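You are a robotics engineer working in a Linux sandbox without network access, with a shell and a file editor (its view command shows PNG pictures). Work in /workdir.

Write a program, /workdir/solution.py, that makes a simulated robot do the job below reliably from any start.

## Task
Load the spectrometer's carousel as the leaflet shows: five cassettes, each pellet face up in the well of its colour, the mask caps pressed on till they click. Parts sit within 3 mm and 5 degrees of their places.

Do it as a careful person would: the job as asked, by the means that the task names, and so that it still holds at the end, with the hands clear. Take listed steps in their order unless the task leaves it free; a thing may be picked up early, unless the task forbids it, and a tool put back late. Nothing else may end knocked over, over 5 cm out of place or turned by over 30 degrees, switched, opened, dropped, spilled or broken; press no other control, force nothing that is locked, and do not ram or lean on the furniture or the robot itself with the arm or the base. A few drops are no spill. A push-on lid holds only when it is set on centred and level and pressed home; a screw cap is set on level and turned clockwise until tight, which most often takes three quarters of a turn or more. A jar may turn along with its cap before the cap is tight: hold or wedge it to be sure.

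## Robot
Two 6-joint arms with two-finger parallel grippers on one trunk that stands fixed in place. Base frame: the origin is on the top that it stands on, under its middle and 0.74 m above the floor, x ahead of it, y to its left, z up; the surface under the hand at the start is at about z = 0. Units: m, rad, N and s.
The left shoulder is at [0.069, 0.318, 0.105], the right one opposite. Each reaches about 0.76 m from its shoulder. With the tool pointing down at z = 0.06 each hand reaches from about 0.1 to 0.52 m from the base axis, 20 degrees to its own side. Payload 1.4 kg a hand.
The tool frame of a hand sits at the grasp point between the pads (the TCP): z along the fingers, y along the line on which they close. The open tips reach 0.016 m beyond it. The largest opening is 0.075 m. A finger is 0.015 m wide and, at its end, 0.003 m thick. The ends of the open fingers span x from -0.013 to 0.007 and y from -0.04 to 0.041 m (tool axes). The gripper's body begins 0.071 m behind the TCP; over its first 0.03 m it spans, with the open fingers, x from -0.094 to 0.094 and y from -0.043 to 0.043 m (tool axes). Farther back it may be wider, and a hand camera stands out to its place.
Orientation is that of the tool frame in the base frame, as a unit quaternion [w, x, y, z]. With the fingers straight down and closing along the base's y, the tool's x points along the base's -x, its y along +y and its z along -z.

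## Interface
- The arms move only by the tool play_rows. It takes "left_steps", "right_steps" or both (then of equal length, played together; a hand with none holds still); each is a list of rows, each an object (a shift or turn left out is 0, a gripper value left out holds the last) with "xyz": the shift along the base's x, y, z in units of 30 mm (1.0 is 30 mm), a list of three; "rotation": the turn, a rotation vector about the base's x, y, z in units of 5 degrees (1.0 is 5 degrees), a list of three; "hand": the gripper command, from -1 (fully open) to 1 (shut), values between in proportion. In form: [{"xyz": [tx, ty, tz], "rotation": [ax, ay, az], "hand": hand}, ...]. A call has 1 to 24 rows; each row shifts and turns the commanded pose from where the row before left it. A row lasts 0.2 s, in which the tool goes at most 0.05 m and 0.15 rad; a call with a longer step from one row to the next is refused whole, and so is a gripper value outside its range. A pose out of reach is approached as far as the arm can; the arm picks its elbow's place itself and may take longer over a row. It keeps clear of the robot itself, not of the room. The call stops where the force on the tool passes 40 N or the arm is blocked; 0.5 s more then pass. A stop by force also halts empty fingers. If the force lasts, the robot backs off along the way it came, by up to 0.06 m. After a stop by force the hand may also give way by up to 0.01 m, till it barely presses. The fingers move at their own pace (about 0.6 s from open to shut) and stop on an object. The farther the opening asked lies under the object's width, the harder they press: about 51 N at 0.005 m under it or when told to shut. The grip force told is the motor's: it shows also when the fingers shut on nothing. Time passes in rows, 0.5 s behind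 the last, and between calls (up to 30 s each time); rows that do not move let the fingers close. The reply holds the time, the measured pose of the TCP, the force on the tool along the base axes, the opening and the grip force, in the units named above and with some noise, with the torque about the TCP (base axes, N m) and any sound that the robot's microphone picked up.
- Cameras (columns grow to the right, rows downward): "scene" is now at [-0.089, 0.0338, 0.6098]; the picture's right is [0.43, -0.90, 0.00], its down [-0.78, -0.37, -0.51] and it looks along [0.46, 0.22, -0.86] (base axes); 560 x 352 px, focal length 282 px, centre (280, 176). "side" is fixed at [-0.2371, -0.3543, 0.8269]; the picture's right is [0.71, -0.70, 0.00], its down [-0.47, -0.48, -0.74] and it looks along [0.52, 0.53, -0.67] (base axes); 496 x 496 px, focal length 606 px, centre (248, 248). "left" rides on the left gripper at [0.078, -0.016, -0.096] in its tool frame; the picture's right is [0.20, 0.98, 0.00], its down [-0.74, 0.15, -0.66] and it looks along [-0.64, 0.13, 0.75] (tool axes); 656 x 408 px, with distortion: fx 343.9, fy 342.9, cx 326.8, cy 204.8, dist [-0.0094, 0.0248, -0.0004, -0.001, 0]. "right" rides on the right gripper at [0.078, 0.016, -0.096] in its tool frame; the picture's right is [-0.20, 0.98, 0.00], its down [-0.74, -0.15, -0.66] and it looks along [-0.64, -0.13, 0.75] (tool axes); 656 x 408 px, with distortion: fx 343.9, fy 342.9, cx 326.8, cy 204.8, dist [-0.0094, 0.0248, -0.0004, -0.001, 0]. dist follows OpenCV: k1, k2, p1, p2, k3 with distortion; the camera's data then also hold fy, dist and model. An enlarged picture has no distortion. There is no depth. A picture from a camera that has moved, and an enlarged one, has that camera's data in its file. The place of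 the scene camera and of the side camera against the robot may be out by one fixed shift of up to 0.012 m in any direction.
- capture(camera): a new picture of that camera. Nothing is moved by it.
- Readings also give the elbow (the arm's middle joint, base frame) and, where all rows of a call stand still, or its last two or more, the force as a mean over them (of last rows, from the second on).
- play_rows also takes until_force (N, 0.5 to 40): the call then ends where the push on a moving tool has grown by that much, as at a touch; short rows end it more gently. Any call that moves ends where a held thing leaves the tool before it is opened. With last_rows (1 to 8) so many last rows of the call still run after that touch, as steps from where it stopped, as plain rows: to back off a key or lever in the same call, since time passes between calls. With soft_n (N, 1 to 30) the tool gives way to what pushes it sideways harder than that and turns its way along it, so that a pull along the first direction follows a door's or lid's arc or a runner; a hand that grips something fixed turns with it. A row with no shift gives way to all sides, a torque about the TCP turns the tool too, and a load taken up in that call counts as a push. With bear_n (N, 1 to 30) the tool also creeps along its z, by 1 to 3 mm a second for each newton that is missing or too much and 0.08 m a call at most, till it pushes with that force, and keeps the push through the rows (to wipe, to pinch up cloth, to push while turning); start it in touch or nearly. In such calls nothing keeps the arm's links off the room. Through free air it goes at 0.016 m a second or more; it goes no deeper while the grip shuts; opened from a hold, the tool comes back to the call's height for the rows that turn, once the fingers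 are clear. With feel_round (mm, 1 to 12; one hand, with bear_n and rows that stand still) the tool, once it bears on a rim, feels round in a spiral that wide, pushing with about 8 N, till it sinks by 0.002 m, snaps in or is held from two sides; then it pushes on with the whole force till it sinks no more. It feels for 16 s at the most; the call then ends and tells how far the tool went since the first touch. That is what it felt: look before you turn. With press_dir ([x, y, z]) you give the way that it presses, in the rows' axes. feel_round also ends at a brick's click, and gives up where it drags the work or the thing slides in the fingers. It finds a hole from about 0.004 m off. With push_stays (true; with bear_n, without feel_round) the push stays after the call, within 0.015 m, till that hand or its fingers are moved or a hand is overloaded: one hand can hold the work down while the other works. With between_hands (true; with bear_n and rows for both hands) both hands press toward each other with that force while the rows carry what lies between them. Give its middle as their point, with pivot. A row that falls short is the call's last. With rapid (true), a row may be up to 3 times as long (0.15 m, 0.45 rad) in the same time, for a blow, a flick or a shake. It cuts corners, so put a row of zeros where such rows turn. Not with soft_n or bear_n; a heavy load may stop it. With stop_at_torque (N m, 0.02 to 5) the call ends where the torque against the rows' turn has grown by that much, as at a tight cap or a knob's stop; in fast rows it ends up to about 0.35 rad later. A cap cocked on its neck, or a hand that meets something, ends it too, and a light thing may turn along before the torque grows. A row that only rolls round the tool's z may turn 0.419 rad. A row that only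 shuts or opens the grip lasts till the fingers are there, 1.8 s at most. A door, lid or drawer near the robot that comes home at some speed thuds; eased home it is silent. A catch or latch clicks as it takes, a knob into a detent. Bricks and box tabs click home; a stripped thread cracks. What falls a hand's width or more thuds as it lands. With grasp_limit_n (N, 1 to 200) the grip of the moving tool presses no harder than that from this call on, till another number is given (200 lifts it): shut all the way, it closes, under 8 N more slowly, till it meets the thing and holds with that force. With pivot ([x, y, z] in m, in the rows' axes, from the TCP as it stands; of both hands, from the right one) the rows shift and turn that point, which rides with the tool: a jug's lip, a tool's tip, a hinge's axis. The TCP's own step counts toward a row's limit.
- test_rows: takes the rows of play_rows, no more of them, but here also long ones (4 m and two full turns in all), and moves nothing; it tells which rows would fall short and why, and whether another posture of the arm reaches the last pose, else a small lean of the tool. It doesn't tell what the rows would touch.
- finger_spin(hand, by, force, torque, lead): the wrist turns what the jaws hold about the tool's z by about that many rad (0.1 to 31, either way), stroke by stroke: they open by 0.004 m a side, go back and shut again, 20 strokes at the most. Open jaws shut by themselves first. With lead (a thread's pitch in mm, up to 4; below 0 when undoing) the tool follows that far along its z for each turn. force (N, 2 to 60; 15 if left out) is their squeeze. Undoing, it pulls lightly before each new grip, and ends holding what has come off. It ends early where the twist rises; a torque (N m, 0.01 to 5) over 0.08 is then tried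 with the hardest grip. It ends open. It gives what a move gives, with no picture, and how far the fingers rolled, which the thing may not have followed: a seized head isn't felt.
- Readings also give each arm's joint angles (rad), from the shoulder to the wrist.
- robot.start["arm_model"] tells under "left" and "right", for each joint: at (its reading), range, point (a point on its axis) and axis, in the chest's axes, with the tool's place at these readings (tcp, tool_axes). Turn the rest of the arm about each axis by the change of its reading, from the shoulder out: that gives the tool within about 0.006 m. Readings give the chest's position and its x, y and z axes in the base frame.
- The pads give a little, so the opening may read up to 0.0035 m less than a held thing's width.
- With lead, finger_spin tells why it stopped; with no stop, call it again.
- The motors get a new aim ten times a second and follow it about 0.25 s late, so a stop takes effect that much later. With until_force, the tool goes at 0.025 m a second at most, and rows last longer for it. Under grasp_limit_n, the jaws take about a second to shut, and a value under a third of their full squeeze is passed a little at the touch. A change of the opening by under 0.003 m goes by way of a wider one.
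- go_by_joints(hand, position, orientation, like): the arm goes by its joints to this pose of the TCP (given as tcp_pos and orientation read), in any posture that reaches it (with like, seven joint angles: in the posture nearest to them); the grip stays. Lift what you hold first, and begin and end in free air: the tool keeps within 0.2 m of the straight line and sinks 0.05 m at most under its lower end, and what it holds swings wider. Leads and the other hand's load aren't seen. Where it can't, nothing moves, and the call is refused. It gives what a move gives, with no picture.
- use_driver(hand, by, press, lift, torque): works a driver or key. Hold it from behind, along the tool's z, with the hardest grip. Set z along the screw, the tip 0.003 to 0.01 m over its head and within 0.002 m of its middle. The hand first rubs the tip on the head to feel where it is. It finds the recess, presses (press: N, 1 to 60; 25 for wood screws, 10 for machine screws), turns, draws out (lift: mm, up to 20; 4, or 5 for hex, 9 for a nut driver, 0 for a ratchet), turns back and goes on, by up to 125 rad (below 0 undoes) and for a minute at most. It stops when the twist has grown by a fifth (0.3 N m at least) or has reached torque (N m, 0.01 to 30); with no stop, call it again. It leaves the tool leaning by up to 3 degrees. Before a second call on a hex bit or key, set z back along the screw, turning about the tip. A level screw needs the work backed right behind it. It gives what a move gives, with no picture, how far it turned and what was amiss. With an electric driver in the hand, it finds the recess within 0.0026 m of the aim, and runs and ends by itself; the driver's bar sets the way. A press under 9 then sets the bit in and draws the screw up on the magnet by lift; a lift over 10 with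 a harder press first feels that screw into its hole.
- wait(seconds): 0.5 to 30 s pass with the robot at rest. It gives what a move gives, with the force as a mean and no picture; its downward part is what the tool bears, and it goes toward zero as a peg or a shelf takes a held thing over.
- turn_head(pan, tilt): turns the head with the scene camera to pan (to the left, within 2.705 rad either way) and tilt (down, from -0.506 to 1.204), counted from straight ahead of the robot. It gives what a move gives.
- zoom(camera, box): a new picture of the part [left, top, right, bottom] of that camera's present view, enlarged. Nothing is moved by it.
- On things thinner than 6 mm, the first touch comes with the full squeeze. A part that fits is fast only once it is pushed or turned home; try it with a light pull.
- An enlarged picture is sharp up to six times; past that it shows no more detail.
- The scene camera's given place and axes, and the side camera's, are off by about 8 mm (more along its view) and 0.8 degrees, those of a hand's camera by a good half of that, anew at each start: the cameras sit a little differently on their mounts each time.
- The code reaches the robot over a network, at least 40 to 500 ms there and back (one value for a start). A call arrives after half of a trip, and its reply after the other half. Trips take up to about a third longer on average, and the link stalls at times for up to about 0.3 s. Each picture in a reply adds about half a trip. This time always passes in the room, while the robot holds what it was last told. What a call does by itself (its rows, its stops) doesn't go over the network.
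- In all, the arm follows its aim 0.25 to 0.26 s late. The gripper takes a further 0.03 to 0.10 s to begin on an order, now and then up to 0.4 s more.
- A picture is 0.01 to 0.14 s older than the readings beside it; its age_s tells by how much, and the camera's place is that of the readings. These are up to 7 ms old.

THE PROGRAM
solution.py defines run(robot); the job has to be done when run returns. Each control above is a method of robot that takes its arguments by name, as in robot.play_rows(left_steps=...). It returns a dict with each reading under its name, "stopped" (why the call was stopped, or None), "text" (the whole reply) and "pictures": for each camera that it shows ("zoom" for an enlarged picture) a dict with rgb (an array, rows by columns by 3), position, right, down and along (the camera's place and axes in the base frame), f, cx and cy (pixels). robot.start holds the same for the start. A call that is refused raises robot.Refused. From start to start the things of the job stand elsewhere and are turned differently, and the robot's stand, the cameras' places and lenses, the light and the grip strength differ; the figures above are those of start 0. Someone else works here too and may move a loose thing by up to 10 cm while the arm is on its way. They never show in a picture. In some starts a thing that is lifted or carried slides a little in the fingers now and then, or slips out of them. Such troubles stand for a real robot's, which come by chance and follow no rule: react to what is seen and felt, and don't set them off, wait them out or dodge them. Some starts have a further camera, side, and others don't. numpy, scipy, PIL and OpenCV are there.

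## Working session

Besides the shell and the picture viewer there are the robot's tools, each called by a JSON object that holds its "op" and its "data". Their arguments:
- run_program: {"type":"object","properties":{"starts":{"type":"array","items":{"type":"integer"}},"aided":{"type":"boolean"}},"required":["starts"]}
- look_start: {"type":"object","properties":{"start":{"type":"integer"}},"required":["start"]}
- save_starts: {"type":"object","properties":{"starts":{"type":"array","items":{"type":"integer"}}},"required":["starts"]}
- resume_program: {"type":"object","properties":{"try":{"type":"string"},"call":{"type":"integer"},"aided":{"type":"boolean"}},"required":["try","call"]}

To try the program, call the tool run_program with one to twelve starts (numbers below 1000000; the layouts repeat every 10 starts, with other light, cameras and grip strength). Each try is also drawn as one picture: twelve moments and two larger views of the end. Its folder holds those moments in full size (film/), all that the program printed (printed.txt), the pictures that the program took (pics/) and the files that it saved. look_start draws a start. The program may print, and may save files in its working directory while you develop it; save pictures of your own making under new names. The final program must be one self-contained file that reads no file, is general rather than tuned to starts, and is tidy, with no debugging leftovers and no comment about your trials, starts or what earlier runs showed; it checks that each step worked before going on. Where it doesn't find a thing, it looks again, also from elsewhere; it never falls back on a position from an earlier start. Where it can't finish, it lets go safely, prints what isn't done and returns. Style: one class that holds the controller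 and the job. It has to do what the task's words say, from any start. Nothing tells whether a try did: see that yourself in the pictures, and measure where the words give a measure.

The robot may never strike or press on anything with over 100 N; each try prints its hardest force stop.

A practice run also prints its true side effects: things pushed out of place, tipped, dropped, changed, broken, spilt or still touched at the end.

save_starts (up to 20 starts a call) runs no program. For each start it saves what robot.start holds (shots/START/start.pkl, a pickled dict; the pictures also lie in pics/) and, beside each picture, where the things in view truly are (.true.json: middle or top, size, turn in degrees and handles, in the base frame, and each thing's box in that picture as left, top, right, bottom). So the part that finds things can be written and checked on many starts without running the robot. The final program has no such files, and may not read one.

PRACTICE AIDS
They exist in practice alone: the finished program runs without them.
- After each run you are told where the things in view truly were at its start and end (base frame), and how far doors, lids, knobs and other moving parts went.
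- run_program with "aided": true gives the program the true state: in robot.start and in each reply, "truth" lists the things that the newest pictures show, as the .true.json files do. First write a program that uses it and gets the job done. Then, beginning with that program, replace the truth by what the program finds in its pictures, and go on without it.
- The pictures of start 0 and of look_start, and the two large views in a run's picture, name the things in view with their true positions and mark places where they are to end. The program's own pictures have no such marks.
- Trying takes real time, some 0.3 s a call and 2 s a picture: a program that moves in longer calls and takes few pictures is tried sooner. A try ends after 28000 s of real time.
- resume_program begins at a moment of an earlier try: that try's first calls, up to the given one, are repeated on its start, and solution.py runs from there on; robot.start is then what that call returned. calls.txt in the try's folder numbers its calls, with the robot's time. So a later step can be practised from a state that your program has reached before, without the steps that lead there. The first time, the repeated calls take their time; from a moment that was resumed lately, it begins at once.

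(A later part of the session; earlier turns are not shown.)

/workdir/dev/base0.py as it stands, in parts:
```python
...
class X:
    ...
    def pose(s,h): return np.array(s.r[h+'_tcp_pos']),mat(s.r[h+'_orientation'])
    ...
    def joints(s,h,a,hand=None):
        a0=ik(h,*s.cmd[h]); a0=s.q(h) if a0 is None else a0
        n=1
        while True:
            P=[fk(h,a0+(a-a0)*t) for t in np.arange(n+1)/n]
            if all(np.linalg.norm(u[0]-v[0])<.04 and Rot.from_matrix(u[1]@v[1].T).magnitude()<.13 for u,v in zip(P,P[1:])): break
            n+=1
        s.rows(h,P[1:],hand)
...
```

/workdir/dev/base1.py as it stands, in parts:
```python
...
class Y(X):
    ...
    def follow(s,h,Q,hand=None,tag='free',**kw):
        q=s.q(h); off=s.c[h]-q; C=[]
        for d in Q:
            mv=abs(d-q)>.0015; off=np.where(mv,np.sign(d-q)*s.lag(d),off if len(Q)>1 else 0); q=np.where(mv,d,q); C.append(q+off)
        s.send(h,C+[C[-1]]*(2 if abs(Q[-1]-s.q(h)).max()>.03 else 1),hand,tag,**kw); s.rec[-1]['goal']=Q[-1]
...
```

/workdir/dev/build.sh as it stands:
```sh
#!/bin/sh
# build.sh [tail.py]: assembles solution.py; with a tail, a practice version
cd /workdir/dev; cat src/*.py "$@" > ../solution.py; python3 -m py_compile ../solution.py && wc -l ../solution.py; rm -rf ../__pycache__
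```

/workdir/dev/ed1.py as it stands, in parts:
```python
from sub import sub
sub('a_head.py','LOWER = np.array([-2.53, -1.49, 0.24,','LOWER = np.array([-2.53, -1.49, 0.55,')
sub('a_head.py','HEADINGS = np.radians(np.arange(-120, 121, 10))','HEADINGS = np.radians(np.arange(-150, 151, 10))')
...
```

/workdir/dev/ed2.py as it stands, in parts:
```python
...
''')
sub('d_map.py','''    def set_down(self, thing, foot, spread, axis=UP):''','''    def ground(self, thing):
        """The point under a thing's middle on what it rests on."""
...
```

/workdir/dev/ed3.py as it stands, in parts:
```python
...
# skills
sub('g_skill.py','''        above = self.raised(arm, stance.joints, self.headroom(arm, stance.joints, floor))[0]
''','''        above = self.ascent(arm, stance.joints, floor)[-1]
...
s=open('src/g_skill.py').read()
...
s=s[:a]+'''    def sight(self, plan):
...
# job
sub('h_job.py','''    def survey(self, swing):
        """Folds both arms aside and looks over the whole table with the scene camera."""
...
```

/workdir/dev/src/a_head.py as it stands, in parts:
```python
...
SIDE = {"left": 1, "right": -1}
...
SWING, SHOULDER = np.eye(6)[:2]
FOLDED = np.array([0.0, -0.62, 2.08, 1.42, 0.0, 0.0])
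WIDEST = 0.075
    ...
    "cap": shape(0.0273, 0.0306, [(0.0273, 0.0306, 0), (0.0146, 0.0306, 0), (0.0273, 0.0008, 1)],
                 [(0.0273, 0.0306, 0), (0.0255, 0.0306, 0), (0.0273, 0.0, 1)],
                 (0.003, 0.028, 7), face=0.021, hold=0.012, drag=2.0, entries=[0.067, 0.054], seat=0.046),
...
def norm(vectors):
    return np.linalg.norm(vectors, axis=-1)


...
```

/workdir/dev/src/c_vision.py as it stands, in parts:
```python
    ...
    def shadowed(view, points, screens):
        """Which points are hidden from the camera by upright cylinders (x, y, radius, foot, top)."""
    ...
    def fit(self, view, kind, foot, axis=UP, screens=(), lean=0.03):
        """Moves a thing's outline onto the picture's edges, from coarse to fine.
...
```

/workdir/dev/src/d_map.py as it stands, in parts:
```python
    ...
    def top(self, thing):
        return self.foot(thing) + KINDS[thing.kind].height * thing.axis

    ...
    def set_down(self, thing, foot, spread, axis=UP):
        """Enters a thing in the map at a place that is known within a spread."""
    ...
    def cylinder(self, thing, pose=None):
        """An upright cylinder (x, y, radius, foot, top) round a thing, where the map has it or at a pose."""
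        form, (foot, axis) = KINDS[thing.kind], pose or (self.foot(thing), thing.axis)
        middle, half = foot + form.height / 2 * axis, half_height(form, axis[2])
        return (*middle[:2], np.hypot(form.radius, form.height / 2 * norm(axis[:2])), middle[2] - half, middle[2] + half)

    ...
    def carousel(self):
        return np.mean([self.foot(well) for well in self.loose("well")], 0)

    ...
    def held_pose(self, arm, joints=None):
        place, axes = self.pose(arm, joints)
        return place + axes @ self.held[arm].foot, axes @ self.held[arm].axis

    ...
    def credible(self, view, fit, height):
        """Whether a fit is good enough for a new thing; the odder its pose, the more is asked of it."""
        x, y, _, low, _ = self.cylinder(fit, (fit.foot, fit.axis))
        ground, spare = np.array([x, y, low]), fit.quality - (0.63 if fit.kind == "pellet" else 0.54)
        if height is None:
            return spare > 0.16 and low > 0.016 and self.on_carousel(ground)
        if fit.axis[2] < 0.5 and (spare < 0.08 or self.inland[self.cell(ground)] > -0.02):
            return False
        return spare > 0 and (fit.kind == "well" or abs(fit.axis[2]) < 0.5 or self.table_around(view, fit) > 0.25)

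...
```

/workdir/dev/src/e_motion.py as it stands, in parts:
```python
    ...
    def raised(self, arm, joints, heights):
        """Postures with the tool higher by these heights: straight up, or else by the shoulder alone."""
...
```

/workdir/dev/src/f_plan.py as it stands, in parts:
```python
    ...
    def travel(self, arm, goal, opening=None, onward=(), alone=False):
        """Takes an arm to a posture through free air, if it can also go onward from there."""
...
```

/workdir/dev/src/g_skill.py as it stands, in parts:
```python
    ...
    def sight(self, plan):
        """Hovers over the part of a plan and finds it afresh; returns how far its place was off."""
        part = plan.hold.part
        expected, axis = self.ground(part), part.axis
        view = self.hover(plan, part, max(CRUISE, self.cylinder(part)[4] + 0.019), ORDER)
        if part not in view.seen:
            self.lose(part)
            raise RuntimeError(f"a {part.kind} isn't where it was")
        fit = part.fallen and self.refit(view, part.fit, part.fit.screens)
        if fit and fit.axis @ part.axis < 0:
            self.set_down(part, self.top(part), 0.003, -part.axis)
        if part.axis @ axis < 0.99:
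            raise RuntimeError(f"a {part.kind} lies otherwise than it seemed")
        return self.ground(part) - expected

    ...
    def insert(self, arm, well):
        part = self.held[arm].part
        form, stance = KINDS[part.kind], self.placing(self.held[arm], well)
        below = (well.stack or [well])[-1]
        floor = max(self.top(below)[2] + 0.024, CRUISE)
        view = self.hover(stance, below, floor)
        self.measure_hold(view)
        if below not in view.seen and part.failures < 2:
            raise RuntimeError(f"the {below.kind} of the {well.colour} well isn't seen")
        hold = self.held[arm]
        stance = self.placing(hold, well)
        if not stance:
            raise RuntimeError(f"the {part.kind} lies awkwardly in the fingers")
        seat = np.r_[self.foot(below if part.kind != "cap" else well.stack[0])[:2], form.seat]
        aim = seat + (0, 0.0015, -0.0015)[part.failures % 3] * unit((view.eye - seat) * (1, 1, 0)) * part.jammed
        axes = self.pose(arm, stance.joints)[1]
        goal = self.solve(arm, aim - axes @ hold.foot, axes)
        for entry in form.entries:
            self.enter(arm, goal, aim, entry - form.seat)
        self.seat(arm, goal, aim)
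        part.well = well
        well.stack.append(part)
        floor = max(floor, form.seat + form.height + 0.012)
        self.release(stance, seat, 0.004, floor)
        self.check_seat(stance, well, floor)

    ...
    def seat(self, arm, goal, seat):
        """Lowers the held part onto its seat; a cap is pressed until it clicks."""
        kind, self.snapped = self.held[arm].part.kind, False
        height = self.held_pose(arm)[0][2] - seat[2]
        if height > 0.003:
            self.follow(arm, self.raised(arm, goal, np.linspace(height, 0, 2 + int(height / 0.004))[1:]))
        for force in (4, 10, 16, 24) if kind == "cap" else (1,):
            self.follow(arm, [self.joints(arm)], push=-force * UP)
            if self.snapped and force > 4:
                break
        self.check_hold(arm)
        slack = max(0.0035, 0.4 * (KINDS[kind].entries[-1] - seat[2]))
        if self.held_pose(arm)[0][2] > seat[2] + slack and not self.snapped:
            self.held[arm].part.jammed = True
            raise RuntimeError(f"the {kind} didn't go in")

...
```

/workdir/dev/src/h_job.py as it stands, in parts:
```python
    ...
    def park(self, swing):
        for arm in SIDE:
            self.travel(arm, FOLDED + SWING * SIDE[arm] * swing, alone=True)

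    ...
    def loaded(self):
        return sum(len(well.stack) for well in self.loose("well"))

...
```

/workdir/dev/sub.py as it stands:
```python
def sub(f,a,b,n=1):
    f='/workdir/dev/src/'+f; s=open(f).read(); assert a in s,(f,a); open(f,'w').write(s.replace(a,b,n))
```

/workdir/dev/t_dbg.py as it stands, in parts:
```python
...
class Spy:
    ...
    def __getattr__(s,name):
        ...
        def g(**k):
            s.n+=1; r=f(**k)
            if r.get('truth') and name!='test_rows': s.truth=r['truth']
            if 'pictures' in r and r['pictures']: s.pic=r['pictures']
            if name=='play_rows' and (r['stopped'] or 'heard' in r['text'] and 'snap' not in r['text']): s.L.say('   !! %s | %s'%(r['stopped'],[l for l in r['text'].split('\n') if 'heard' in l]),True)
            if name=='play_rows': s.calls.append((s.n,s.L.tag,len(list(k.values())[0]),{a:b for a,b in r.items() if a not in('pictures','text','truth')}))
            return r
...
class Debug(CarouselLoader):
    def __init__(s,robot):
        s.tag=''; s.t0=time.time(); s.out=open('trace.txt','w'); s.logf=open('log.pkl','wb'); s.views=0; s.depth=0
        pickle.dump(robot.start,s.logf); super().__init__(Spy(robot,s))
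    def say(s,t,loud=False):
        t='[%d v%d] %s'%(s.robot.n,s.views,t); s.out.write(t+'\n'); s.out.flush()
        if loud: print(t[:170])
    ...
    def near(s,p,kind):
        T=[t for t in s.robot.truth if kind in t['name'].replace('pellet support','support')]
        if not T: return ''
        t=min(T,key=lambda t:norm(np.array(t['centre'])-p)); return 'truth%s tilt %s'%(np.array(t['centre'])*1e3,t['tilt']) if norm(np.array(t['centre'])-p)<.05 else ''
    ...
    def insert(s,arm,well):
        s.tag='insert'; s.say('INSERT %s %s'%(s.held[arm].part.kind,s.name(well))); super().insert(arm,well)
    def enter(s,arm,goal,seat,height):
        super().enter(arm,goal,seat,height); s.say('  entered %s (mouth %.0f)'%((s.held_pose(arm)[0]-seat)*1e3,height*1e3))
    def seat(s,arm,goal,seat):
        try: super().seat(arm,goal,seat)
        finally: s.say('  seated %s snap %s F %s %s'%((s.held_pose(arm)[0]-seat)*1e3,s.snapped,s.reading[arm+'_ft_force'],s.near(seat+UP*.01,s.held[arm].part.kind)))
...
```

View /tmp/a.png

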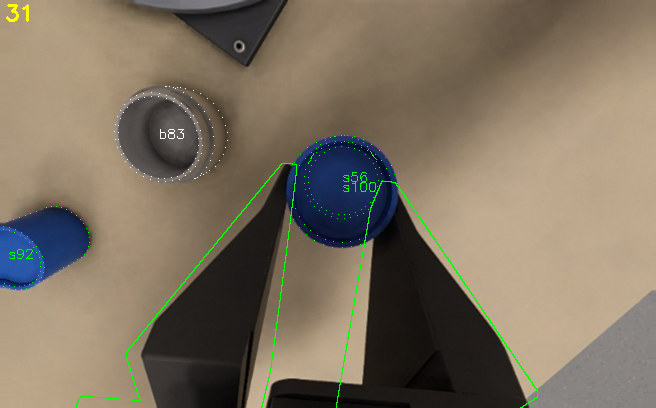

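```bash
cd /workdir/dev; export OMP_NUM_THREADS=1 OPENBLAS_NUM_THREADS=1; cat > /tmp/e.py <<'E'
import sys; sys.path.insert(0,'/workdir/dev')
from sub import sub
sub('a_head.py','(0.0255, 0.0306, 0)','(0.0248, 0.0306, 0)')
sub('g_skill.py','''            self.set_down(part, self.top(part), 0.003, -part.axis)
''','''            self.set_down(part, self.top(part), 0.003, -part.axis)
        part.fallen &= abs(part.axis[2]) < 0.5
''')
sub('d_map.py','''        if height is None:
            return spare''','''        held = [self.cylinder(hold.part, self.held_pose(arm)) for arm, hold in self.held.items() if hold]
        if self.shadowed(view, fit.top[None], held).any():
            return False
        if height is None:
            return spare''')
sub('../t_dbg.py','''            if name=='play_rows' and (r['stopped']''','''            if 'heard' in r['text']: s.L.say('   ~ %s %s'%(name,[l for l in r['text'].split('\\n') if 'heard' in l]))
            if name=='play_rows' and (r['stopped']''')
E
python3 /tmp/e.py; grep -h -B6 -A2 "snap False" ../runs/026_*/trace.txt | grep -A8 "INSERT cap\|mouth 21" | cut -c1-160 | head -40; grep -h "left the tool" ../runs/0*/trace.txt | cut -c1-250
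```

```text
[579 v79]   entered [-1.2 -0.1 11.6] (mouth 21)
[581 v79]   settle [-1.3  2.1 -2.3] -> [-0.  -0.3 -0. ] in 1
[582 v79]   entered [-1.  -0.2  0.8] (mouth 8)
[586 v79]   seated [-6.1  0.2 -4.8] snap False F [0.5, -4.3, 20.5] 
[590 v80]   look left seen 5 new [] lost [] missing []
[590 v80]   check off [0.2 0.5] lean [0.2 0.2] q 0.93 
--
[64 v18] INSERT body black well[504.5 186.4]
[64 v18]   lookouts [array([-0.,  0., 36.]), array([-20.7,  41.2,  76. ]), array([-37.5, -26.8,  76. ])] 0.1s
--
[793 v120]   entered [-0.6 -0.6 14.6] (mouth 21)
[799 v120]   settle [-2.3 -0.5 -4.9] -> [-0.5  0.3 -0.1] in 5
[800 v120]   entered [-1.1 -0.2  4.1] (mouth 8)
[805 v120]   seated [-6.3  1.3 -1.5] snap False F [1.3, 0.3, 22.0] 
[809 v121]   look left seen 7 new [] lost [] missing []
[809 v121]   check off [-0.6 -0.3] lean [ 0.3 -0. ] q 0.94 
--
[53 v16] INSERT body black well[431.3 184.3]
[53 v16]   lookouts [array([-0.,  0., 36.]), array([ -9.5, -33.7,  76. ]), array([ 19.3, -41.9,  36. ])] 0.7s
--
[496 v77]   entered [-0.7 -0.1 13.3] (mouth 21)
[502 v77]   settle [-2.7  0.4 -3.5] -> [ 0.2 -0.2  0. ] in 5
[503 v77]   entered [0.  0.1 7.9] (mouth 8)
[508 v77]   seated [-6.8 -3.4 -8. ] snap False F [0.8, 0.0, 20.1] truth[ 503. -190.   61.] tilt 0
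[512 v78]   look right seen 8 new [] lost [] missing []
[512 v78]   check off [-0.8 -0. ] lean [ 0.2 -0. ] q 0.86 truth[ 503. -191.   62.] tilt 0
[403 v63]    !! stopped in row 9 (left hand): the held thing left the tool; the commanded pose is now the measured one | []
[405 v63] RECOVER RuntimeError: the left arm stopped: stopped in row 9 (left hand): the held thing left the tool; the commanded pose is now the measured one
[198 v35]    !! stopped in row 9 (right hand): the held thing left the tool; the commanded pose is now the measured one | []
[200 v35] RECOVER RuntimeError: the right arm stopped: stopped in row 9 (right hand): the held thing left the tool; the commanded pose is now the measured one
[496 v72]    !! stopped in row 10 (left hand): the held thing left the tool; the commanded pose is now the measured one | []
[498 v72] RECOVER RuntimeError: the left arm stopped: stopped in row 10 (left hand): the held thing left the tool; the commanded pose is now the measured one
[291 v59]    !! stopped in row 9 (left hand): the held thing left the tool; the commanded pose is now the measured one | []
[293 v59] RECOVER RuntimeError: the left arm stopped: stopped in row 9 (left hand): the held thing left the tool; the commanded pose is now the measured one
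[72 v19]    !! stopped in row 9 (right hand): the held thing left the tool; the commanded pose is now the measured one | []
[74 v19] RECOVER RuntimeError: the right arm stopped: stopped in row 9 (right hand): the held thing left the tool; the commanded pose is now the measured one
```

```bash
cd /workdir/dev; grep -h -A1 "mouth 8" ../runs/026_*/trace.txt | grep -v "^--" | sed 's/\[[0-9]* v[0-9]*\]//' | paste - - | cut -c1-150 | head -50; grep -h "snap\|click" ../runs/026_start10/calls.txt | head; ls ../runs/026_start10
```

```text
   entered [-1.  -0.2  2.7] (mouth 8)	   seated [-1.3  0.1  2.4] snap False F [-1.8, -0.4, -0.7] truth[371. 259.  41.] tilt 1
   entered [-1.4  0.1  1.6] (mouth 8)	   seated [-1.4  0.1  1.6] snap False F [-0.8, 0.7, 0.2] truth[371. 341.  40.] tilt 1
   entered [-1.8  0.   2.9] (mouth 8)	   seated [-1.8 -0.1  2.9] snap False F [-0.4, 0.7, -1.2] truth[293. 234.  41.] tilt 0
   entered [-1.7 -0.5  1. ] (mouth 8)	   seated [-1.3 -0.3  0.5] snap False F [-2.0, -1.0, -1.2] truth[293. 366.  39.] tilt 1
   entered [-0.8 -0.4  1.6] (mouth 8)	   seated [-1.  -0.   1.3] snap False F [-1.1, 0.7, 0.4] truth[245. 300.  39.] tilt 2
   entered [-0.6  0.5  1.8] (mouth 8)	   seated [-1.6  0.2 -0.7] snap True F [-0.8, -0.7, 8.2] truth[372. 259.  62.] tilt 0
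   entered [-1.5  0.6  1.4] (mouth 8)	   seated [-1.8  1.3 -1.2] snap True F [-0.7, -1.7, 7.3] 
   entered [-1.5 -0.3  1.8] (mouth 8)	   seated [-2.9  0.  -0.7] snap True F [-0.6, -2.2, 8.8] 
   entered [-1.  -0.2  0.8] (mouth 8)	   seated [-6.1  0.2 -4.8] snap False F [0.5, -4.3, 20.5] 
   entered [-2.  -1.   1.8] (mouth 8)	   seated [-4.1 -1.8 -0.7] snap True F [0.7, -4.8, 9.3] 
   entered [-0.8  0.3  3.2] (mouth 8)	   seated [-1.2  0.5 -1.2] snap False F [1.5, -0.6, 0.7] truth[503. 190.  38.] tilt 0
   entered [-0.9 -0.2  3.3] (mouth 8)	   seated [-1.4 -0.6  0. ] snap False F [4.5, -2.3, 3.3] truth[445. 133.  38.] tilt 0
   entered [-1.7  0.5  1.3] (mouth 8)	   seated [-1.8 -0.3  1.2] snap False F [1.3, 0.3, 0.8] truth[466. 264.  40.] tilt 0
   entered [-0.5  0.2  2. ] (mouth 8)	   seated [-0.8 -0.4  2. ] snap False F [0.9, -0.6, -0.3] truth[372. 170.  41.] tilt 0
   entered [-1.3  0.8  1.4] (mouth 8)	   seated [-1.2  1.   1.4] snap False F [1.5, -1.5, 1.9] truth[385. 251.  40.] tilt 1
   entered [-0.6 -0.2  4.5] (mouth 8)	   seated [-1.3 -1.  -1.3] snap True F [0.5, 0.4, 9.0] 
   entered [-0.4  0.2  3. ] (mouth 8)	   seated [-2.5 -0.1 -1.2] snap True F [-2.4, 2.3, 5.7] truth[445. 132.  62.] tilt 0
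   entered [-0.8  0.   2.9] (mouth 8)	   seated [-1.  -0.7 -0.1] snap True F [-3.6, 0.3, 6.8] 
   entered [-0.9  0.2  1.7] (mouth 8)	   seated [-1.1  0.2 -0.6] snap True F [0.6, -0.2, 7.6] 
   entered [-0.9 -0.5  1.6] (mouth 8)	   seated [-2.2 -0.  -0.5] snap True F [0.2, 0.8, 8.8] 
   entered [-0.6  0.3  4. ] (mouth 8)	   seated [-0.5 -0.1 -0.4] snap False F [3.2, -0.8, 2.3] truth[504. 191.  38.] tilt 0
   entered [-1.1 -0.1  4.7] (mouth 8)	   seated [-1.6 -0.8 -0.2] snap False F [3.3, -0.9, 2.1] truth[446. 133.  38.] tilt 0
   entered [-0.4 -0.3  2.5] (mouth 8)	   seated [-1.   0.6  1.9] snap False F [1.9, -1.7, 0.0] truth[466. 264.  40.] tilt 1
   entered [-0.9 -0.3  4. ] (mouth 8)	   seated [-0.2  0.5 -0.8] snap False F [-0.8, 0.5, 1.7] truth[372. 171.  38.] tilt 0
   entered [-0.6 -0.1  2.2] (mouth 8)	   seated [-0.6  0.3  1.9] snap False F [0.9, -1.5, 0.3] truth[385. 251.  40.] tilt 1
   entered [ 0.2 -0.2  8.3] (mouth 8)	   seated [-4.  -0.8 -1.8] snap True F [1.7, 0.3, 13.4] 
   entered [-0.1  0.2  2.1] (mouth 8)	   seated [-1.6 -0.4 -0.5] snap True F [6.9, -1.9, 12.7] truth[445. 133.  62.] tilt 0
   entered [-0.5  0.7  1.8] (mouth 8)	   seated [-2.9  2.  -1.2] snap True F [1.5, 0.0, 8.1] 
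   entered [-0.3  0.7  2.2] (mouth 8)	   seated [-2.2  1.1 -0.8] snap True F [3.1, -0.8, 11.1] 
   entered [-1.1 -0.8  2. ] (mouth 8)	   seated [-2.5  0.8 -1. ] snap True F [4.7, -1.8, 10.7] 
   entered [-0.3 -0.3  2.2] (mouth 8)	   seated [-0.7 -0.4  1.9] snap False F [-0.6, 0.6, -0.5] truth[371. 341.  40.] tilt 0
   entered [-1.2 -0.6  3.7] (mouth 8)	   seated [-1.4 -0.9  3.2] snap False F [0.2, 0.0, 2.4] truth[371. 258.  42.] tilt 0
   entered [-0.2 -0.5  2.1] (mouth 8)	   seated [-0.3 -0.1  2.1] snap False F [-0.9, 1.0, 1.3] truth[293. 366.  41.] tilt 0
   entered [-0.6 -0.1  1.8] (mouth 8)	   seated [-1.3  0.1  1.3] snap False F [0.2, 1.0, 0.9] truth[293. 234.  40.] tilt 1
   entered [-0.2  1.2  2. ] (mouth 8)	   seated [-0.4  0.5  2. ] snap False F [-0.4, -0.7, 0.6] truth[433. 191.  40.] tilt 0
   entered [-1.2  0.1  4.5] (mouth 8)	   seated [-0.4 -1.4  0.1] snap False F [-1.8, 1.7, 0.0] truth[375. 133.  38.] tilt 0
   entered [-1.6  0.8  2.4] (mouth 8)	   seated [-1.7 -0.2  2.4] snap False F [2.6, 0.4, 0.5] truth[395. 264.  40.] tilt 1
   entered [-0.2  1.   1.6] (mouth 8)	   seated [-0.5  0.5  1.6] snap False F [1.0, 0.2, 1.5] truth[301. 170.  40.] tilt 1
   entered [ 0.1 -0.1  0.6] (mouth 8)	   seated [-0.2 -0.1  0.3] snap False F [-0.3, 1.1, 1.0] truth[314. 251.  39.] tilt 1
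   entered [-1.7  0.2  1.9] (mouth 8)	   seated [-3.   0.2 -1.1] snap True F [-0.2, -1.2, 7.0] 
   entered [-1.7 -0.4  2.1] (mouth 8)	   seated [-2.6 -1.8 -1.1] snap True F [0.9, 1.7, 7.5] 
   entered [-0.6  0.1  2. ] (mouth 8)	   seated [-1.7 -1.5 -0.2] snap True F [2.0, 0.5, 9.3] 
   entered [-1.9  0.9  3.6] (mouth 8)	   seated [-3.8  0.8 -1.8] snap True F [0.2, 0.3, 13.1] 
   entered [ 7.2 -0.7 15.1] (mouth 8)	   seated [-6.7  1.  -3.5] snap True F [0.9, 0.4, 15.8] truth[314. 251.  62.] tilt 0
   entered [-0.4 -1.1  2.4] (mouth 8)	   seated [-0.7 -0.4  2.4] snap False F [-2.6, -0.5, 0.0] truth[ 433. -120.   40.] tilt 0
   entered [-1.4 -0.8  2.1] (mouth 8)	   seated [-1.7 -0.5  2.1] snap False F [-0.1, 0.7, 0.0] truth[375. -62.  40.] tilt 1
   entered [-0.7 -0.7  1.6] (mouth 8)	   seated [-1.1  0.7  1.6] snap False F [2.3, -0.2, -0.2] truth[ 396. -193.   40.] tilt 1
   entered [-1.4  0.1  4.4] (mouth 8)	   seated [-0.5  0.1 -0.2] snap False F [-1.3, -0.2, -1.5] truth[302. -98.  38.] tilt 0
   entered [-1.9 -2.   5.8] (mouth 8)	   seated [-1.5  0.8  2.3] snap False F [1.8, -0.1, -2.0] truth[ 314. -180.   40.] tilt 1
   entered [-0.9 -0.7  2.4] (mouth 8)	   seated [-1.7 -2.1 -1.1] snap True F [3.7, 2.7, 11.8] 
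calls.pkl
calls.txt
end.pkl
film.png
printed.txt
solution.py
trace.txt
```

```bash
cd /workdir/dev; export OMP_NUM_THREADS=1 OPENBLAS_NUM_THREADS=1; cat > /tmp/e.py <<'E'
import sys; sys.path.insert(0,'/workdir/dev')
from sub import sub
sub('g_skill.py','''        for entry in form.entries:
            self.enter(arm, goal, aim, entry - form.seat)
        self.seat(arm, goal, aim)
''','''        self.snapped = False
        for entry in form.entries:
            self.enter(arm, goal, aim, entry - form.seat)
        self.seat(arm, goal, aim)
        if part.kind == "cap" and not self.snapped:
            self.follow(arm, self.raised(arm, goal, [0.0, 0.003, 0.006]))
            self.seat(arm, goal, aim)
''')
sub('g_skill.py','''        kind, self.snapped = self.held[arm].part.kind, False
        height = self.held_pose(arm)[0][2] - seat[2]
''','''        kind, height = self.held[arm].part.kind, self.held_pose(arm)[0][2] - seat[2]
''')
sub('../t_dbg.py','''        try: super().seat(arm,goal,seat)''','''        if s.held[arm].part.kind=='cap': s.say('  before press: snapped %s body %s'%(s.snapped,s.near(seat,'body')))
        try: super().seat(arm,goal,seat)''')
E
python3 /tmp/e.py
cat > t_h3.py <<'E'

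class Dropper(Debug):
    def __init__(s,robot):
        super().__init__(robot); s.rng=np.random.default_rng(int(abs(sum(robot.start['left_joint angles'])+sum(robot.start['right_joint angles']))*1e4)+SEED)
        s.events=sorted(s.rng.choice(20,NDROPS,replace=False)); s.armed=None; s.say('EVENTS %s'%s.events)
        spy=s.robot; play=spy.__getattr__('play_rows')
        def rows(**k):
            (key,R),=k.items(); arm=key[:-6]
            if s.armed is None or not s.held[arm] or len(R)<7: return play(**k)
            n=max(1,min(len(R)-4,int(s.armed*(len(R)-3)))); R=[dict(r) for r in R[:n+3]]; s.armed=None; kind=s.held[arm].part.kind
            R[n]['hand']=float(1-2*min(WIDEST,s.reading[arm+'_opening']+.009)/WIDEST)
            play(**{key:R}); r=play(**{key:[{'hand':1.0}]}); r=dict(r); r['stopped']='dropped for practice'; s.reading=r
            s.say('DROP %s from %s carousel %s'%(kind,s.pose(arm)[0]*1e3,s.carousel()*1e3),True); s.dropped=kind; return r
        spy.play_rows=rows; s.dropped=None
    def snap(s):
        rng=s.__dict__.pop('rng'); r=super().snap(); s.rng=rng; return r
    def look(s,*a,**k):
        v=super().look(*a,**k)
        if s.dropped:
            s.say('  after drop '+'; '.join('%s %s'%(np.array(t['centre'])*1e3,t['tilt']) for t in s.robot.truth if t['name'].endswith(s.dropped))); s.dropped=None
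        return v
    def insert(s,arm,well):
        if s.events and s.loaded()>=s.events[0]: s.events.pop(0); s.armed=s.rng.uniform(.35,1.1)
        try: super().insert(arm,well)
        finally: s.armed=None
SEED,NDROPS=0,2
Debug=Dropper
E
sed -i 's/super().__init__(Spy(robot,s))/super().__init__(Spy(robot,s))/' t_dbg.py; ./build.sh t_dbg.py t_h3.py
```

```text
1915 ../solution.py
```

{"op": "run_program", "data": {"starts": [20,23,25], "aided": true}}

```text
start 20: the program ran to its end; ended at 1510 s after 794 calls; force stops 0; side effects: none; picture: runs/031_start20/film.png
truly, at the start (base frame, m): cassette body middle [0.195, 0.449, 0.016], turned 84.0 degrees; pellet support middle [0.309, 0.548, 0.02], turned -110.0 degrees; red ore pellet middle [0.114, 0.092, 0.006], turned -127.0 degrees; cassette body middle [0.311, 0.653, 0.016], turned -99.0 degrees; pellet support middle [0.454, 0.652, 0.02], turned -24.0 degrees; white ore pellet middle [0.342, -0.016, 0.006], turned -166.0 degrees; cassette body middle [0.219, 0.687, 0.016], turned -163.0 degrees; pellet support middle [0.114, 0.51, 0.02], turned 167.0 degrees; orange ore pellet middle [0.449, 0.301, 0.006], turned -168.0 degrees; cassette body middle [0.304, 0.471, 0.016], turned -119.0 degrees; pellet support middle [0.433, 0.72, 0.02], turned 152.0 degrees; black ore pellet middle [0.242, 0.046, 0.006], turned 112.0 degrees; cassette body middle [0.399, 0.473, 0.016], turned 77.0 degrees; pellet support middle [0.281, 0.769, 0.02], turned 156.0 degrees; green ore pellet middle [0.314, 0.178, 0.006], turned 65.0 degrees; mask cap middle [0.145, 0.175, 0.015], turned 150.0 degrees
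truly, at the end (base frame, m): cassette body middle [0.371, 0.342, 0.038], turned 23.0 degrees; pellet support middle [0.371, 0.342, 0.046], turned -149.0 degrees; red ore pellet middle [0.244, 0.301, 0.068], turned -39.0 degrees; cassette body middle [0.244, 0.3, 0.038], turned -137.0 degrees; pellet support middle [0.293, 0.367, 0.046], turned -40.0 degrees; white ore pellet middle [0.292, 0.234, 0.068], turned -133.0 degrees; cassette body middle [0.293, 0.367, 0.038], turned 144.0 degrees; pellet support middle [0.371, 0.259, 0.046], turned 66.0 degrees; orange ore pellet middle [0.371, 0.258, 0.068], turned -72.0 degrees; cassette body middle [0.371, 0.259, 0.038], turned -165.0 degrees; pellet support middle [0.244, 0.301, 0.046], turned 161.0 degrees; black ore pellet middle [0.371, 0.342, 0.068], turned 178.0 degrees; cassette body middle [0.293, 0.233, 0.038], turned 31.0 degrees; pellet support middle [0.292, 0.233, 0.046], turned 71.0 degrees; green ore pellet middle [0.328, 0.296, 0.032], turned -56.0 degrees; mask cap middle [0.145, 0.175, 0.015], turned 150.0 degrees
[296 v47] DROP pellet from [386.8 253.5 115.1] carousel [308.3 297.2  22. ]
[396 v62] DROP pellet from [314.  298.7 136.3] carousel [308.2 297.1  22. ]
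Not done: the green well lacks its pellet, cap.
Not done: the black well lacks its cap.
Not done: the orange well lacks its cap.
Not done: the white well lacks its cap.
Not done: the red well lacks its cap.
[794 v184] END stacks [3, 3, 3, 2, 3] real 1882 sim 1510

start 23: the program ran to its end; ended at 1103 s after 530 calls; force stops 0; side effects: none; picture: runs/031_start23/film.png
truly, at the start (base frame, m): cassette body middle [0.194, 0.365, 0.016], turned -26.0 degrees; pellet support middle [0.441, 0.525, 0.02], turned -146.0 degrees; red ore pellet middle [0.422, -0.185, 0.006], turned 162.0 degrees; cassette body middle [0.448, 0.783, 0.016], turned -156.0 degrees; pellet support middle [0.161, 0.725, 0.02], turned 68.0 degrees; white ore pellet middle [0.218, -0.112, 0.006], turned 110.0 degrees; cassette body middle [0.135, 0.606, 0.016], turned 175.0 degrees; pellet support middle [0.223, 0.591, 0.02], turned 104.0 degrees; orange ore pellet middle [0.259, 0.141, 0.006], turned 3.0 degrees; cassette body middle [0.417, 0.676, 0.016], turned -33.0 degrees; pellet support middle [0.455, 0.345, 0.02], turned -125.0 degrees; black ore pellet middle [0.282, 0.038, 0.006], turned 122.0 degrees; cassette body middle [0.304, 0.731, 0.016], turned 36.0 degrees; pellet support middle [0.265, 0.518, 0.02], turned 138.0 degrees; green ore pellet middle [0.416, -0.116, 0.006], turned -11.0 degrees; mask cap middle [0.133, -0.086, 0.015], turned -51.0 degrees
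truly, at the end (base frame, m): cassette body middle [0.372, 0.258, 0.038], turned -15.0 degrees; pellet support middle [0.441, 0.525, 0.02], turned -146.0 degrees; cassette body middle [0.294, 0.366, 0.038], turned 158.0 degrees; pellet support middle [0.161, 0.725, 0.02], turned 68.0 degrees; white ore pellet middle [0.218, -0.112, 0.006], turned 110.0 degrees; cassette body middle [0.372, 0.342, 0.038], turned 95.0 degrees; pellet support middle [0.223, 0.591, 0.02], turned 104.0 degrees; orange ore pellet middle [0.259, 0.141, 0.006], turned 3.0 degrees; cassette body middle [0.293, 0.233, 0.038], turned -97.0 degrees; pellet support middle [0.455, 0.345, 0.02], turned -125.0 degrees; black ore pellet middle [0.282, 0.038, 0.006], turned 122.0 degrees; cassette body middle [0.367, 0.305, 0.061], turned -11.0 degrees; pellet support middle [0.265, 0.518, 0.02], turned 138.0 degrees; green ore pellet middle [0.416, -0.116, 0.006], turned -11.0 degrees; mask cap middle [0.133, -0.086, 0.015], turned -51.0 degrees; mask cap middle [0.126, 0.222, 0.015], turned -174.0 degrees
[121 v26] DROP body from [296.2 237.3 111.6] carousel [311.2 295.6  22. ]
Not done: the green well lacks its support, pellet, cap.
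Not done: the black well lacks its support, pellet, cap.
Not done: the orange well lacks its support, pellet, cap.
Not done: the white well lacks its support, pellet, cap.
Not done: the red well lacks its body, support, pellet, cap.
[530 v151] END stacks [1, 0, 1, 1, 1] real 1318 sim 1099

start 25: the program ran to its end; ended at 1986 s after 1016 calls; force stops 0; side effects: none; picture: runs/031_start25/film.png
truly, at the start (base frame, m): cassette body middle [0.28, -0.021, 0.016], turned -41.0 degrees; pellet support middle [0.261, 0.077, 0.02], turned -42.0 degrees; red ore pellet middle [0.503, -0.113, 0.006], turned -25.0 degrees; cassette body middle [0.04, -0.109, 0.016], turned 48.0 degrees; pellet support middle [0.156, 0.025, 0.02], turned -171.0 degrees; white ore pellet middle [0.53, -0.179, 0.006], turned 70.0 degrees; cassette body middle [0.182, -0.217, 0.016], turned -176.0 degrees; pellet support middle [0.101, -0.068, 0.02], turned -6.0 degrees; orange ore pellet middle [0.754, -0.403, 0.006], turned 28.0 degrees; cassette body middle [-0.042, 0.202, 0.016], turned -137.0 degrees; pellet support middle [0.19, 0.096, 0.02], turned -86.0 degrees; black ore pellet middle [0.566, -0.515, 0.006], turned 117.0 degrees; cassette body middle [0.401, 0.018, 0.016], turned -13.0 degrees; pellet support middle [0.277, 0.194, 0.02], turned -131.0 degrees; green ore pellet middle [0.602, -0.23, 0.006], turned 12.0 degrees; mask cap middle [0.634, -0.311, 0.015], turned 24.0 degrees
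truly, at the end (base frame, m): cassette body middle [0.395, -0.193, 0.038], turned -135.0 degrees; pellet support middle [0.395, -0.194, 0.046], turned -86.0 degrees; red ore pellet middle [0.314, -0.18, 0.068], turned -44.0 degrees; cassette body middle [0.375, -0.062, 0.038], turned 22.0 degrees; pellet support middle [0.375, -0.062, 0.046], turned 154.0 degrees; white ore pellet middle [0.395, -0.194, 0.068], turned 43.0 degrees; cassette body middle [0.434, -0.12, 0.038], turned -144.0 degrees; pellet support middle [0.434, -0.121, 0.046], turned -128.0 degrees; orange ore pellet middle [0.434, -0.121, 0.068], turned 82.0 degrees; cassette body middle [0.314, -0.181, 0.038], turned 102.0 degrees; pellet support middle [0.301, -0.099, 0.046], turned -115.0 degrees; black ore pellet middle [0.375, -0.062, 0.068], turned -150.0 degrees; cassette body middle [0.301, -0.099, 0.038], turned -27.0 degrees; pellet support middle [0.314, -0.18, 0.046], turned -142.0 degrees; green ore pellet middle [0.301, -0.098, 0.068], turned 65.0 degrees; mask cap middle [0.314, -0.181, 0.062], turned 102.0 degrees
[245 v53] DROP body from [ 310.3 -178.5  116. ] carousel [ 364.3 -124.9   22. ]
[731 v120] DROP cap from [308.9 -94.5 134.8] carousel [ 364.1 -125.    22. ]
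[1016 v176] END stacks [4, 4, 4, 4, 4] real 2438 sim 1986
```

```bash
cd /workdir/dev; for f in $(grep -l "left the tool" ../runs/0*/trace.txt); do echo $f; grep -B4 "!! stopped in row .*left the tool" $f | cut -c1-170; done; grep -h "before press\|~ " ../runs/031_start25/trace.txt | cut -c1-160
```

```text
../runs/014_start16/trace.txt
[393 v63]   look left seen 2 new [] lost [] missing []
[393 v63]   sight [-0.2  0.   0. ] q 0.92 truth[519. 465.  20.] tilt 0
[396 v63]   settle [-2.2  1.4 -2.9] -> [-0.8  0.2 -0.8] in 2
[401 v63]   settle [-1.1  1.7 -3.4] -> [-0.5  0.4 -0.6] in 4
[403 v63]    !! stopped in row 9 (left hand): the held thing left the tool; the commanded pose is now the measured one | []
../runs/014_start19/trace.txt
[193 v35]   look right seen 2 new [] lost [] missing []
[193 v35]   sight [-0.1 -0.3  0. ] q 0.88 truth[139.  23.  20.] tilt 0
[194 v35]   settle [ 0.2 -0.6 -1.1] -> [ 0.2 -0.6 -1.1] in 0
[196 v35]   settle [ 0.5 -0.3 -1.1] -> [0.6 0.2 0.4] in 1
[198 v35]    !! stopped in row 9 (right hand): the held thing left the tool; the commanded pose is now the measured one | []
../runs/026_start11/trace.txt
[492 v72]   settle [1.9 0.7 4.5] -> [0.3 1.1 0.5] in 2
[494 v72]   held w 37.3 foot err [-0.2 -0.  -0. ]
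[494 v72] INSERT support red well[385.  246.1]
[494 v72]   lookouts [array([-0.,  0., 52.]), array([  9.6, -45.1,  52. ]), array([-16.7, -30.7,  92. ])] 0.4s
[496 v72]    !! stopped in row 10 (left hand): the held thing left the tool; the commanded pose is now the measured one | []
../runs/026_start16/trace.txt
[280 v59]   look left seen 6 new [] lost [] missing []
[280 v59]   sight [0.1 0.2 0. ] q 0.92 truth[463. 476.  16.] tilt 0
[283 v59]   settle [ 2.6 -2.1 -3.8] -> [0.  1.3 1.1] in 2
[289 v59]   settle [ 1.8 -2.6 -3.4] -> [-0.6 -0.1 -1. ] in 5
[291 v59]    !! stopped in row 9 (left hand): the held thing left the tool; the commanded pose is now the measured one | []
../runs/026_start19/trace.txt
[68 v19]   look right seen 9 new [] lost [] missing []
[68 v19]   sight [ 0.4 -0.8  0. ] q 0.78 truth[ 207. -100.   16.] tilt 0
[69 v19]   settle [ 2.  -0.1 -0. ] -> [ 2.  -0.1 -0. ] in 0
[70 v19]   settle [1.2 0.3 0.3] -> [1.2 0.3 0.3] in 0
[72 v19]    !! stopped in row 9 (right hand): the held thing left the tool; the commanded pose is now the measured one | []
[652 v112]   before press: snapped False body truth[ 433. -120.   38.] tilt 0
[654 v112]    ~ play_rows ['heard: snap']
[679 v115]   before press: snapped False body truth[375. -61.  38.] tilt 0
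[683 v115]    ~ play_rows ['heard: snap']
[711 v118]   before press: snapped False body truth[ 395. -193.   38.] tilt 0
[714 v118]    ~ play_rows ['heard: snap']
[812 v130]   before press: snapped False body truth[301. -99.  38.] tilt 0
[814 v130]    ~ play_rows ['heard: snap']
[1006 v175]   before press: snapped False body truth[ 314. -181.   38.] tilt 0
[1008 v175]    ~ play_rows ['heard: snap']
```

View /workdir/runs/031_start23/film.png

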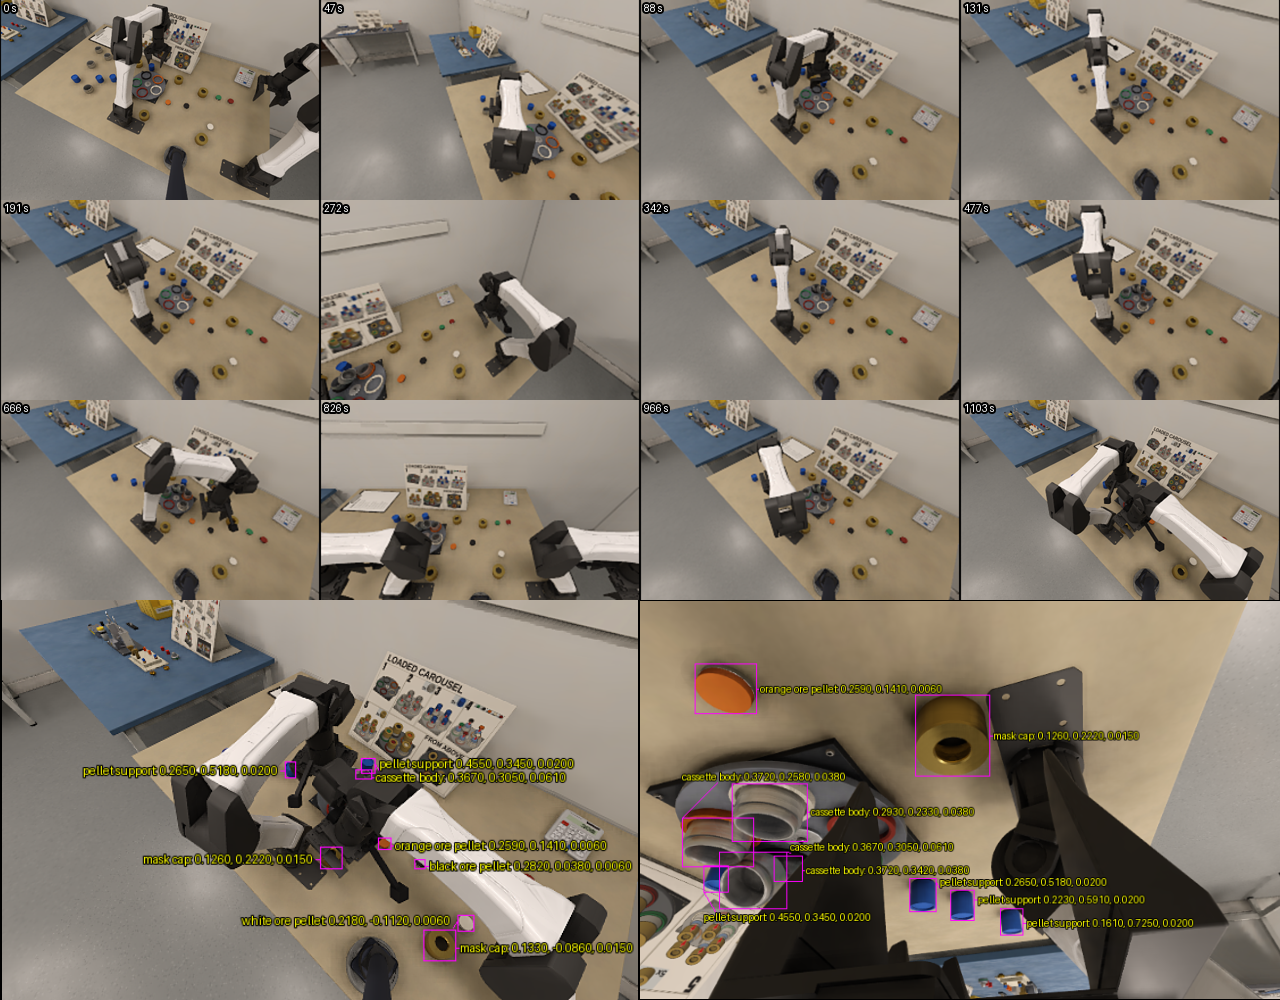

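```bash
cd /workdir/dev; grep -v "settle\|lookouts" ../runs/031_start23/trace.txt | sed -n '/DROP/,$p' | cut -c1-170 | awk 'NR<45'; echo ...; tail -8 ../runs/031_start23/trace.txt | cut -c1-250
```

```text
[121 v26] DROP body from [296.2 237.3 111.6] carousel [311.2 295.6  22. ]
[123 v26] RECOVER RuntimeError: the left arm stopped: dropped for practice
[123 v26] EXPLORE ['body']
[127 v27]   look left seen 8 new [] lost [] missing ['body']
[127 v27]   after drop [372. 258.  38.] 0; [448. 783.  16.] 0; [372. 342.  38.] 0; [417. 676.  16.] 0; [367. 305.  61.] 44
[127 v27] EXPLORE ['body']
[133 v28]   look scene seen 7 new  lost [] missing ['body']
[135 v29]   look scene seen 5 new  lost [] missing ['body']
[137 v30]   look scene seen 0 new  lost [] missing ['body']
[139 v31]   look scene seen 3 new  lost [] missing ['body']
[141 v32]   look scene seen 7 new  lost [] missing ['body']
[143 v33]   look scene seen 4 new  lost [] missing ['body']
[145 v34]   look scene seen 2 new  lost [] missing ['body']
[147 v35]   look scene seen 0 new  lost [] missing ['body']
[149 v36]   look scene seen 2 new  lost [] missing ['body']
[151 v37]   look scene seen 2 new  lost [] missing ['body']
[153 v38]   look scene seen 0 new  lost [] missing ['body']
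[154 v38] EXPLORE ['body']
[158 v39]   look left seen 0 new [] lost [] missing ['body']
[158 v39] EXPLORE ['body']
[161 v40]   look left seen 1 new [] lost [] missing ['body']
[161 v40] EXPLORE ['body']
[164 v41]   look left seen 8 new [] lost [] missing ['body']
[164 v41] EXPLORE ['body']
[167 v42]   look left seen 6 new [] lost [] missing ['body']
[167 v42] PICK left body[412.2 672.5] cost 0.3 lean 0.40 open 66 q [47. 43. 68. 44. -1. -0.]
[171 v43]   look left seen 2 new [] lost [] missing ['body']
[171 v43]   sight [-0.1 -0.2  0. ] q 0.92 truth[417. 676.  16.] tilt 0
[178 v43]   held w 50.1 foot err [0.4 0.  0.9]
[178 v43] INSERT body white well[289.3 228.6]
[181 v44]   look left seen 8 new [] lost [] missing ['body']
[181 v44]   hold dfoot [ 0.3  0.2 -0.2] daxis [-0.2 -0.   0.1] at [288.  230.4  75.1] truth[292. 235.  75.] tilt 0
[186 v44]   entered [-0.8  0.3  2.1] (mouth 8)
[187 v44]   seated [-0.7  0.7  2.1] snap False F [0.0, -1.1, -0.3] truth[293. 233.  40.] tilt 1
[191 v45]   look left seen 11 new [] lost [] missing ['body']
[191 v45]   check off [-0.1  0.1] lean [-0.2 -0.1] q 0.86 truth[293. 233.  38.] tilt 0
[191 v45] PICK left body[443.4 779.3] cost 4.8 lean 0.70 open 66 q [50. 53. 55. 29. -8. -9.] ASIDE
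[194 v46]   look left seen 1 new [] lost [] missing ['body']
[194 v46]   sight [-0.  -0.2  0. ] q 0.77 truth[448. 783.  16.] tilt 0
[202 v46]   held w 50.8 foot err [-0.4 -0.  -0.8]
[202 v46] ASIDE
[202 v46]   spot [410. 660.   0.] axis [0. 0. 1.] fall 0.00 lean 0.70 0.4s
[205 v47]   look left seen 0 new [] lost [] missing ['body']
[211 v48]   look left seen 1 new [] lost [] missing ['body']
...
[511 v148] EXPLORE ['body']
[516 v149]   look right seen 2 new [] lost [] missing ['body']
[516 v149] EXPLORE ['body']
[519 v150]   look right seen 7 new [] lost [] missing ['body']
[519 v150] EXPLORE ['body']
[524 v151]   look right seen 9 new [] lost [] missing ['body']
[530 v151] RECOVER RuntimeError: left hand would fall short: row 8, 9, 10, 11, 12 (row 8: the arm would meet the other arm; short by 0.011 m and 0.087 rad; no clear posture reaches the last pose from here; it does with 
[530 v151] END stacks [1, 0, 1, 1, 1] real 1318 sim 1099
```

```bash
cd /workdir/dev; cat > /tmp/e.py <<'E'
import sys; sys.path.insert(0,'/workdir/dev')
from sub import sub
sub('h_job.py','''        for arm in SIDE:
            self.travel(arm, FOLDED + SWING * SIDE[arm] * swing, alone=True)''','''        for arm in sorted(SIDE, key=lambda arm: -norm((self.joints(arm) - FOLDED)[1:])):
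            self.travel(arm, FOLDED + SWING * SIDE[arm] * swing, alone=True)''')
E
python3 /tmp/e.py; ./build.sh t_dbg.py; grep "after drop" ../runs/031_*/trace.txt | cut -c1-250; df -h /workdir | tail -1; du -sh ../runs
```

```text
1888 ../solution.py
../runs/031_start20/trace.txt:[302 v48]   after drop [114.  92.   6.] 0; [342. -16.   6.] 0; [488. 259.  16.] 90; [242.  46.   6.] 0; [314. 178.   6.] 0
../runs/031_start20/trace.txt:[402 v63]   after drop [114.  92.   6.] 0; [292. 234.  68.] 0; [371. 258.  68.] 0; [371. 342.  68.] 0; [328. 296.  32.] 180
../runs/031_start23/trace.txt:[127 v27]   after drop [372. 258.  38.] 0; [448. 783.  16.] 0; [372. 342.  38.] 0; [417. 676.  16.] 0; [367. 305.  61.] 44
../runs/031_start25/trace.txt:[251 v54]   after drop [ 396. -193.   38.] 0; [375. -62.  38.] 0; [ 433. -120.   38.] 0; [114. -64.  16.] 0; [ 302. -100.   38.] 0
../runs/031_start25/trace.txt:[737 v121]   after drop [ 356. -119.   44.] 175; [ 395. -193.   62.] 0
/dev/vda        252G  3.0G   79G   4% /
1.4G	../runs
```

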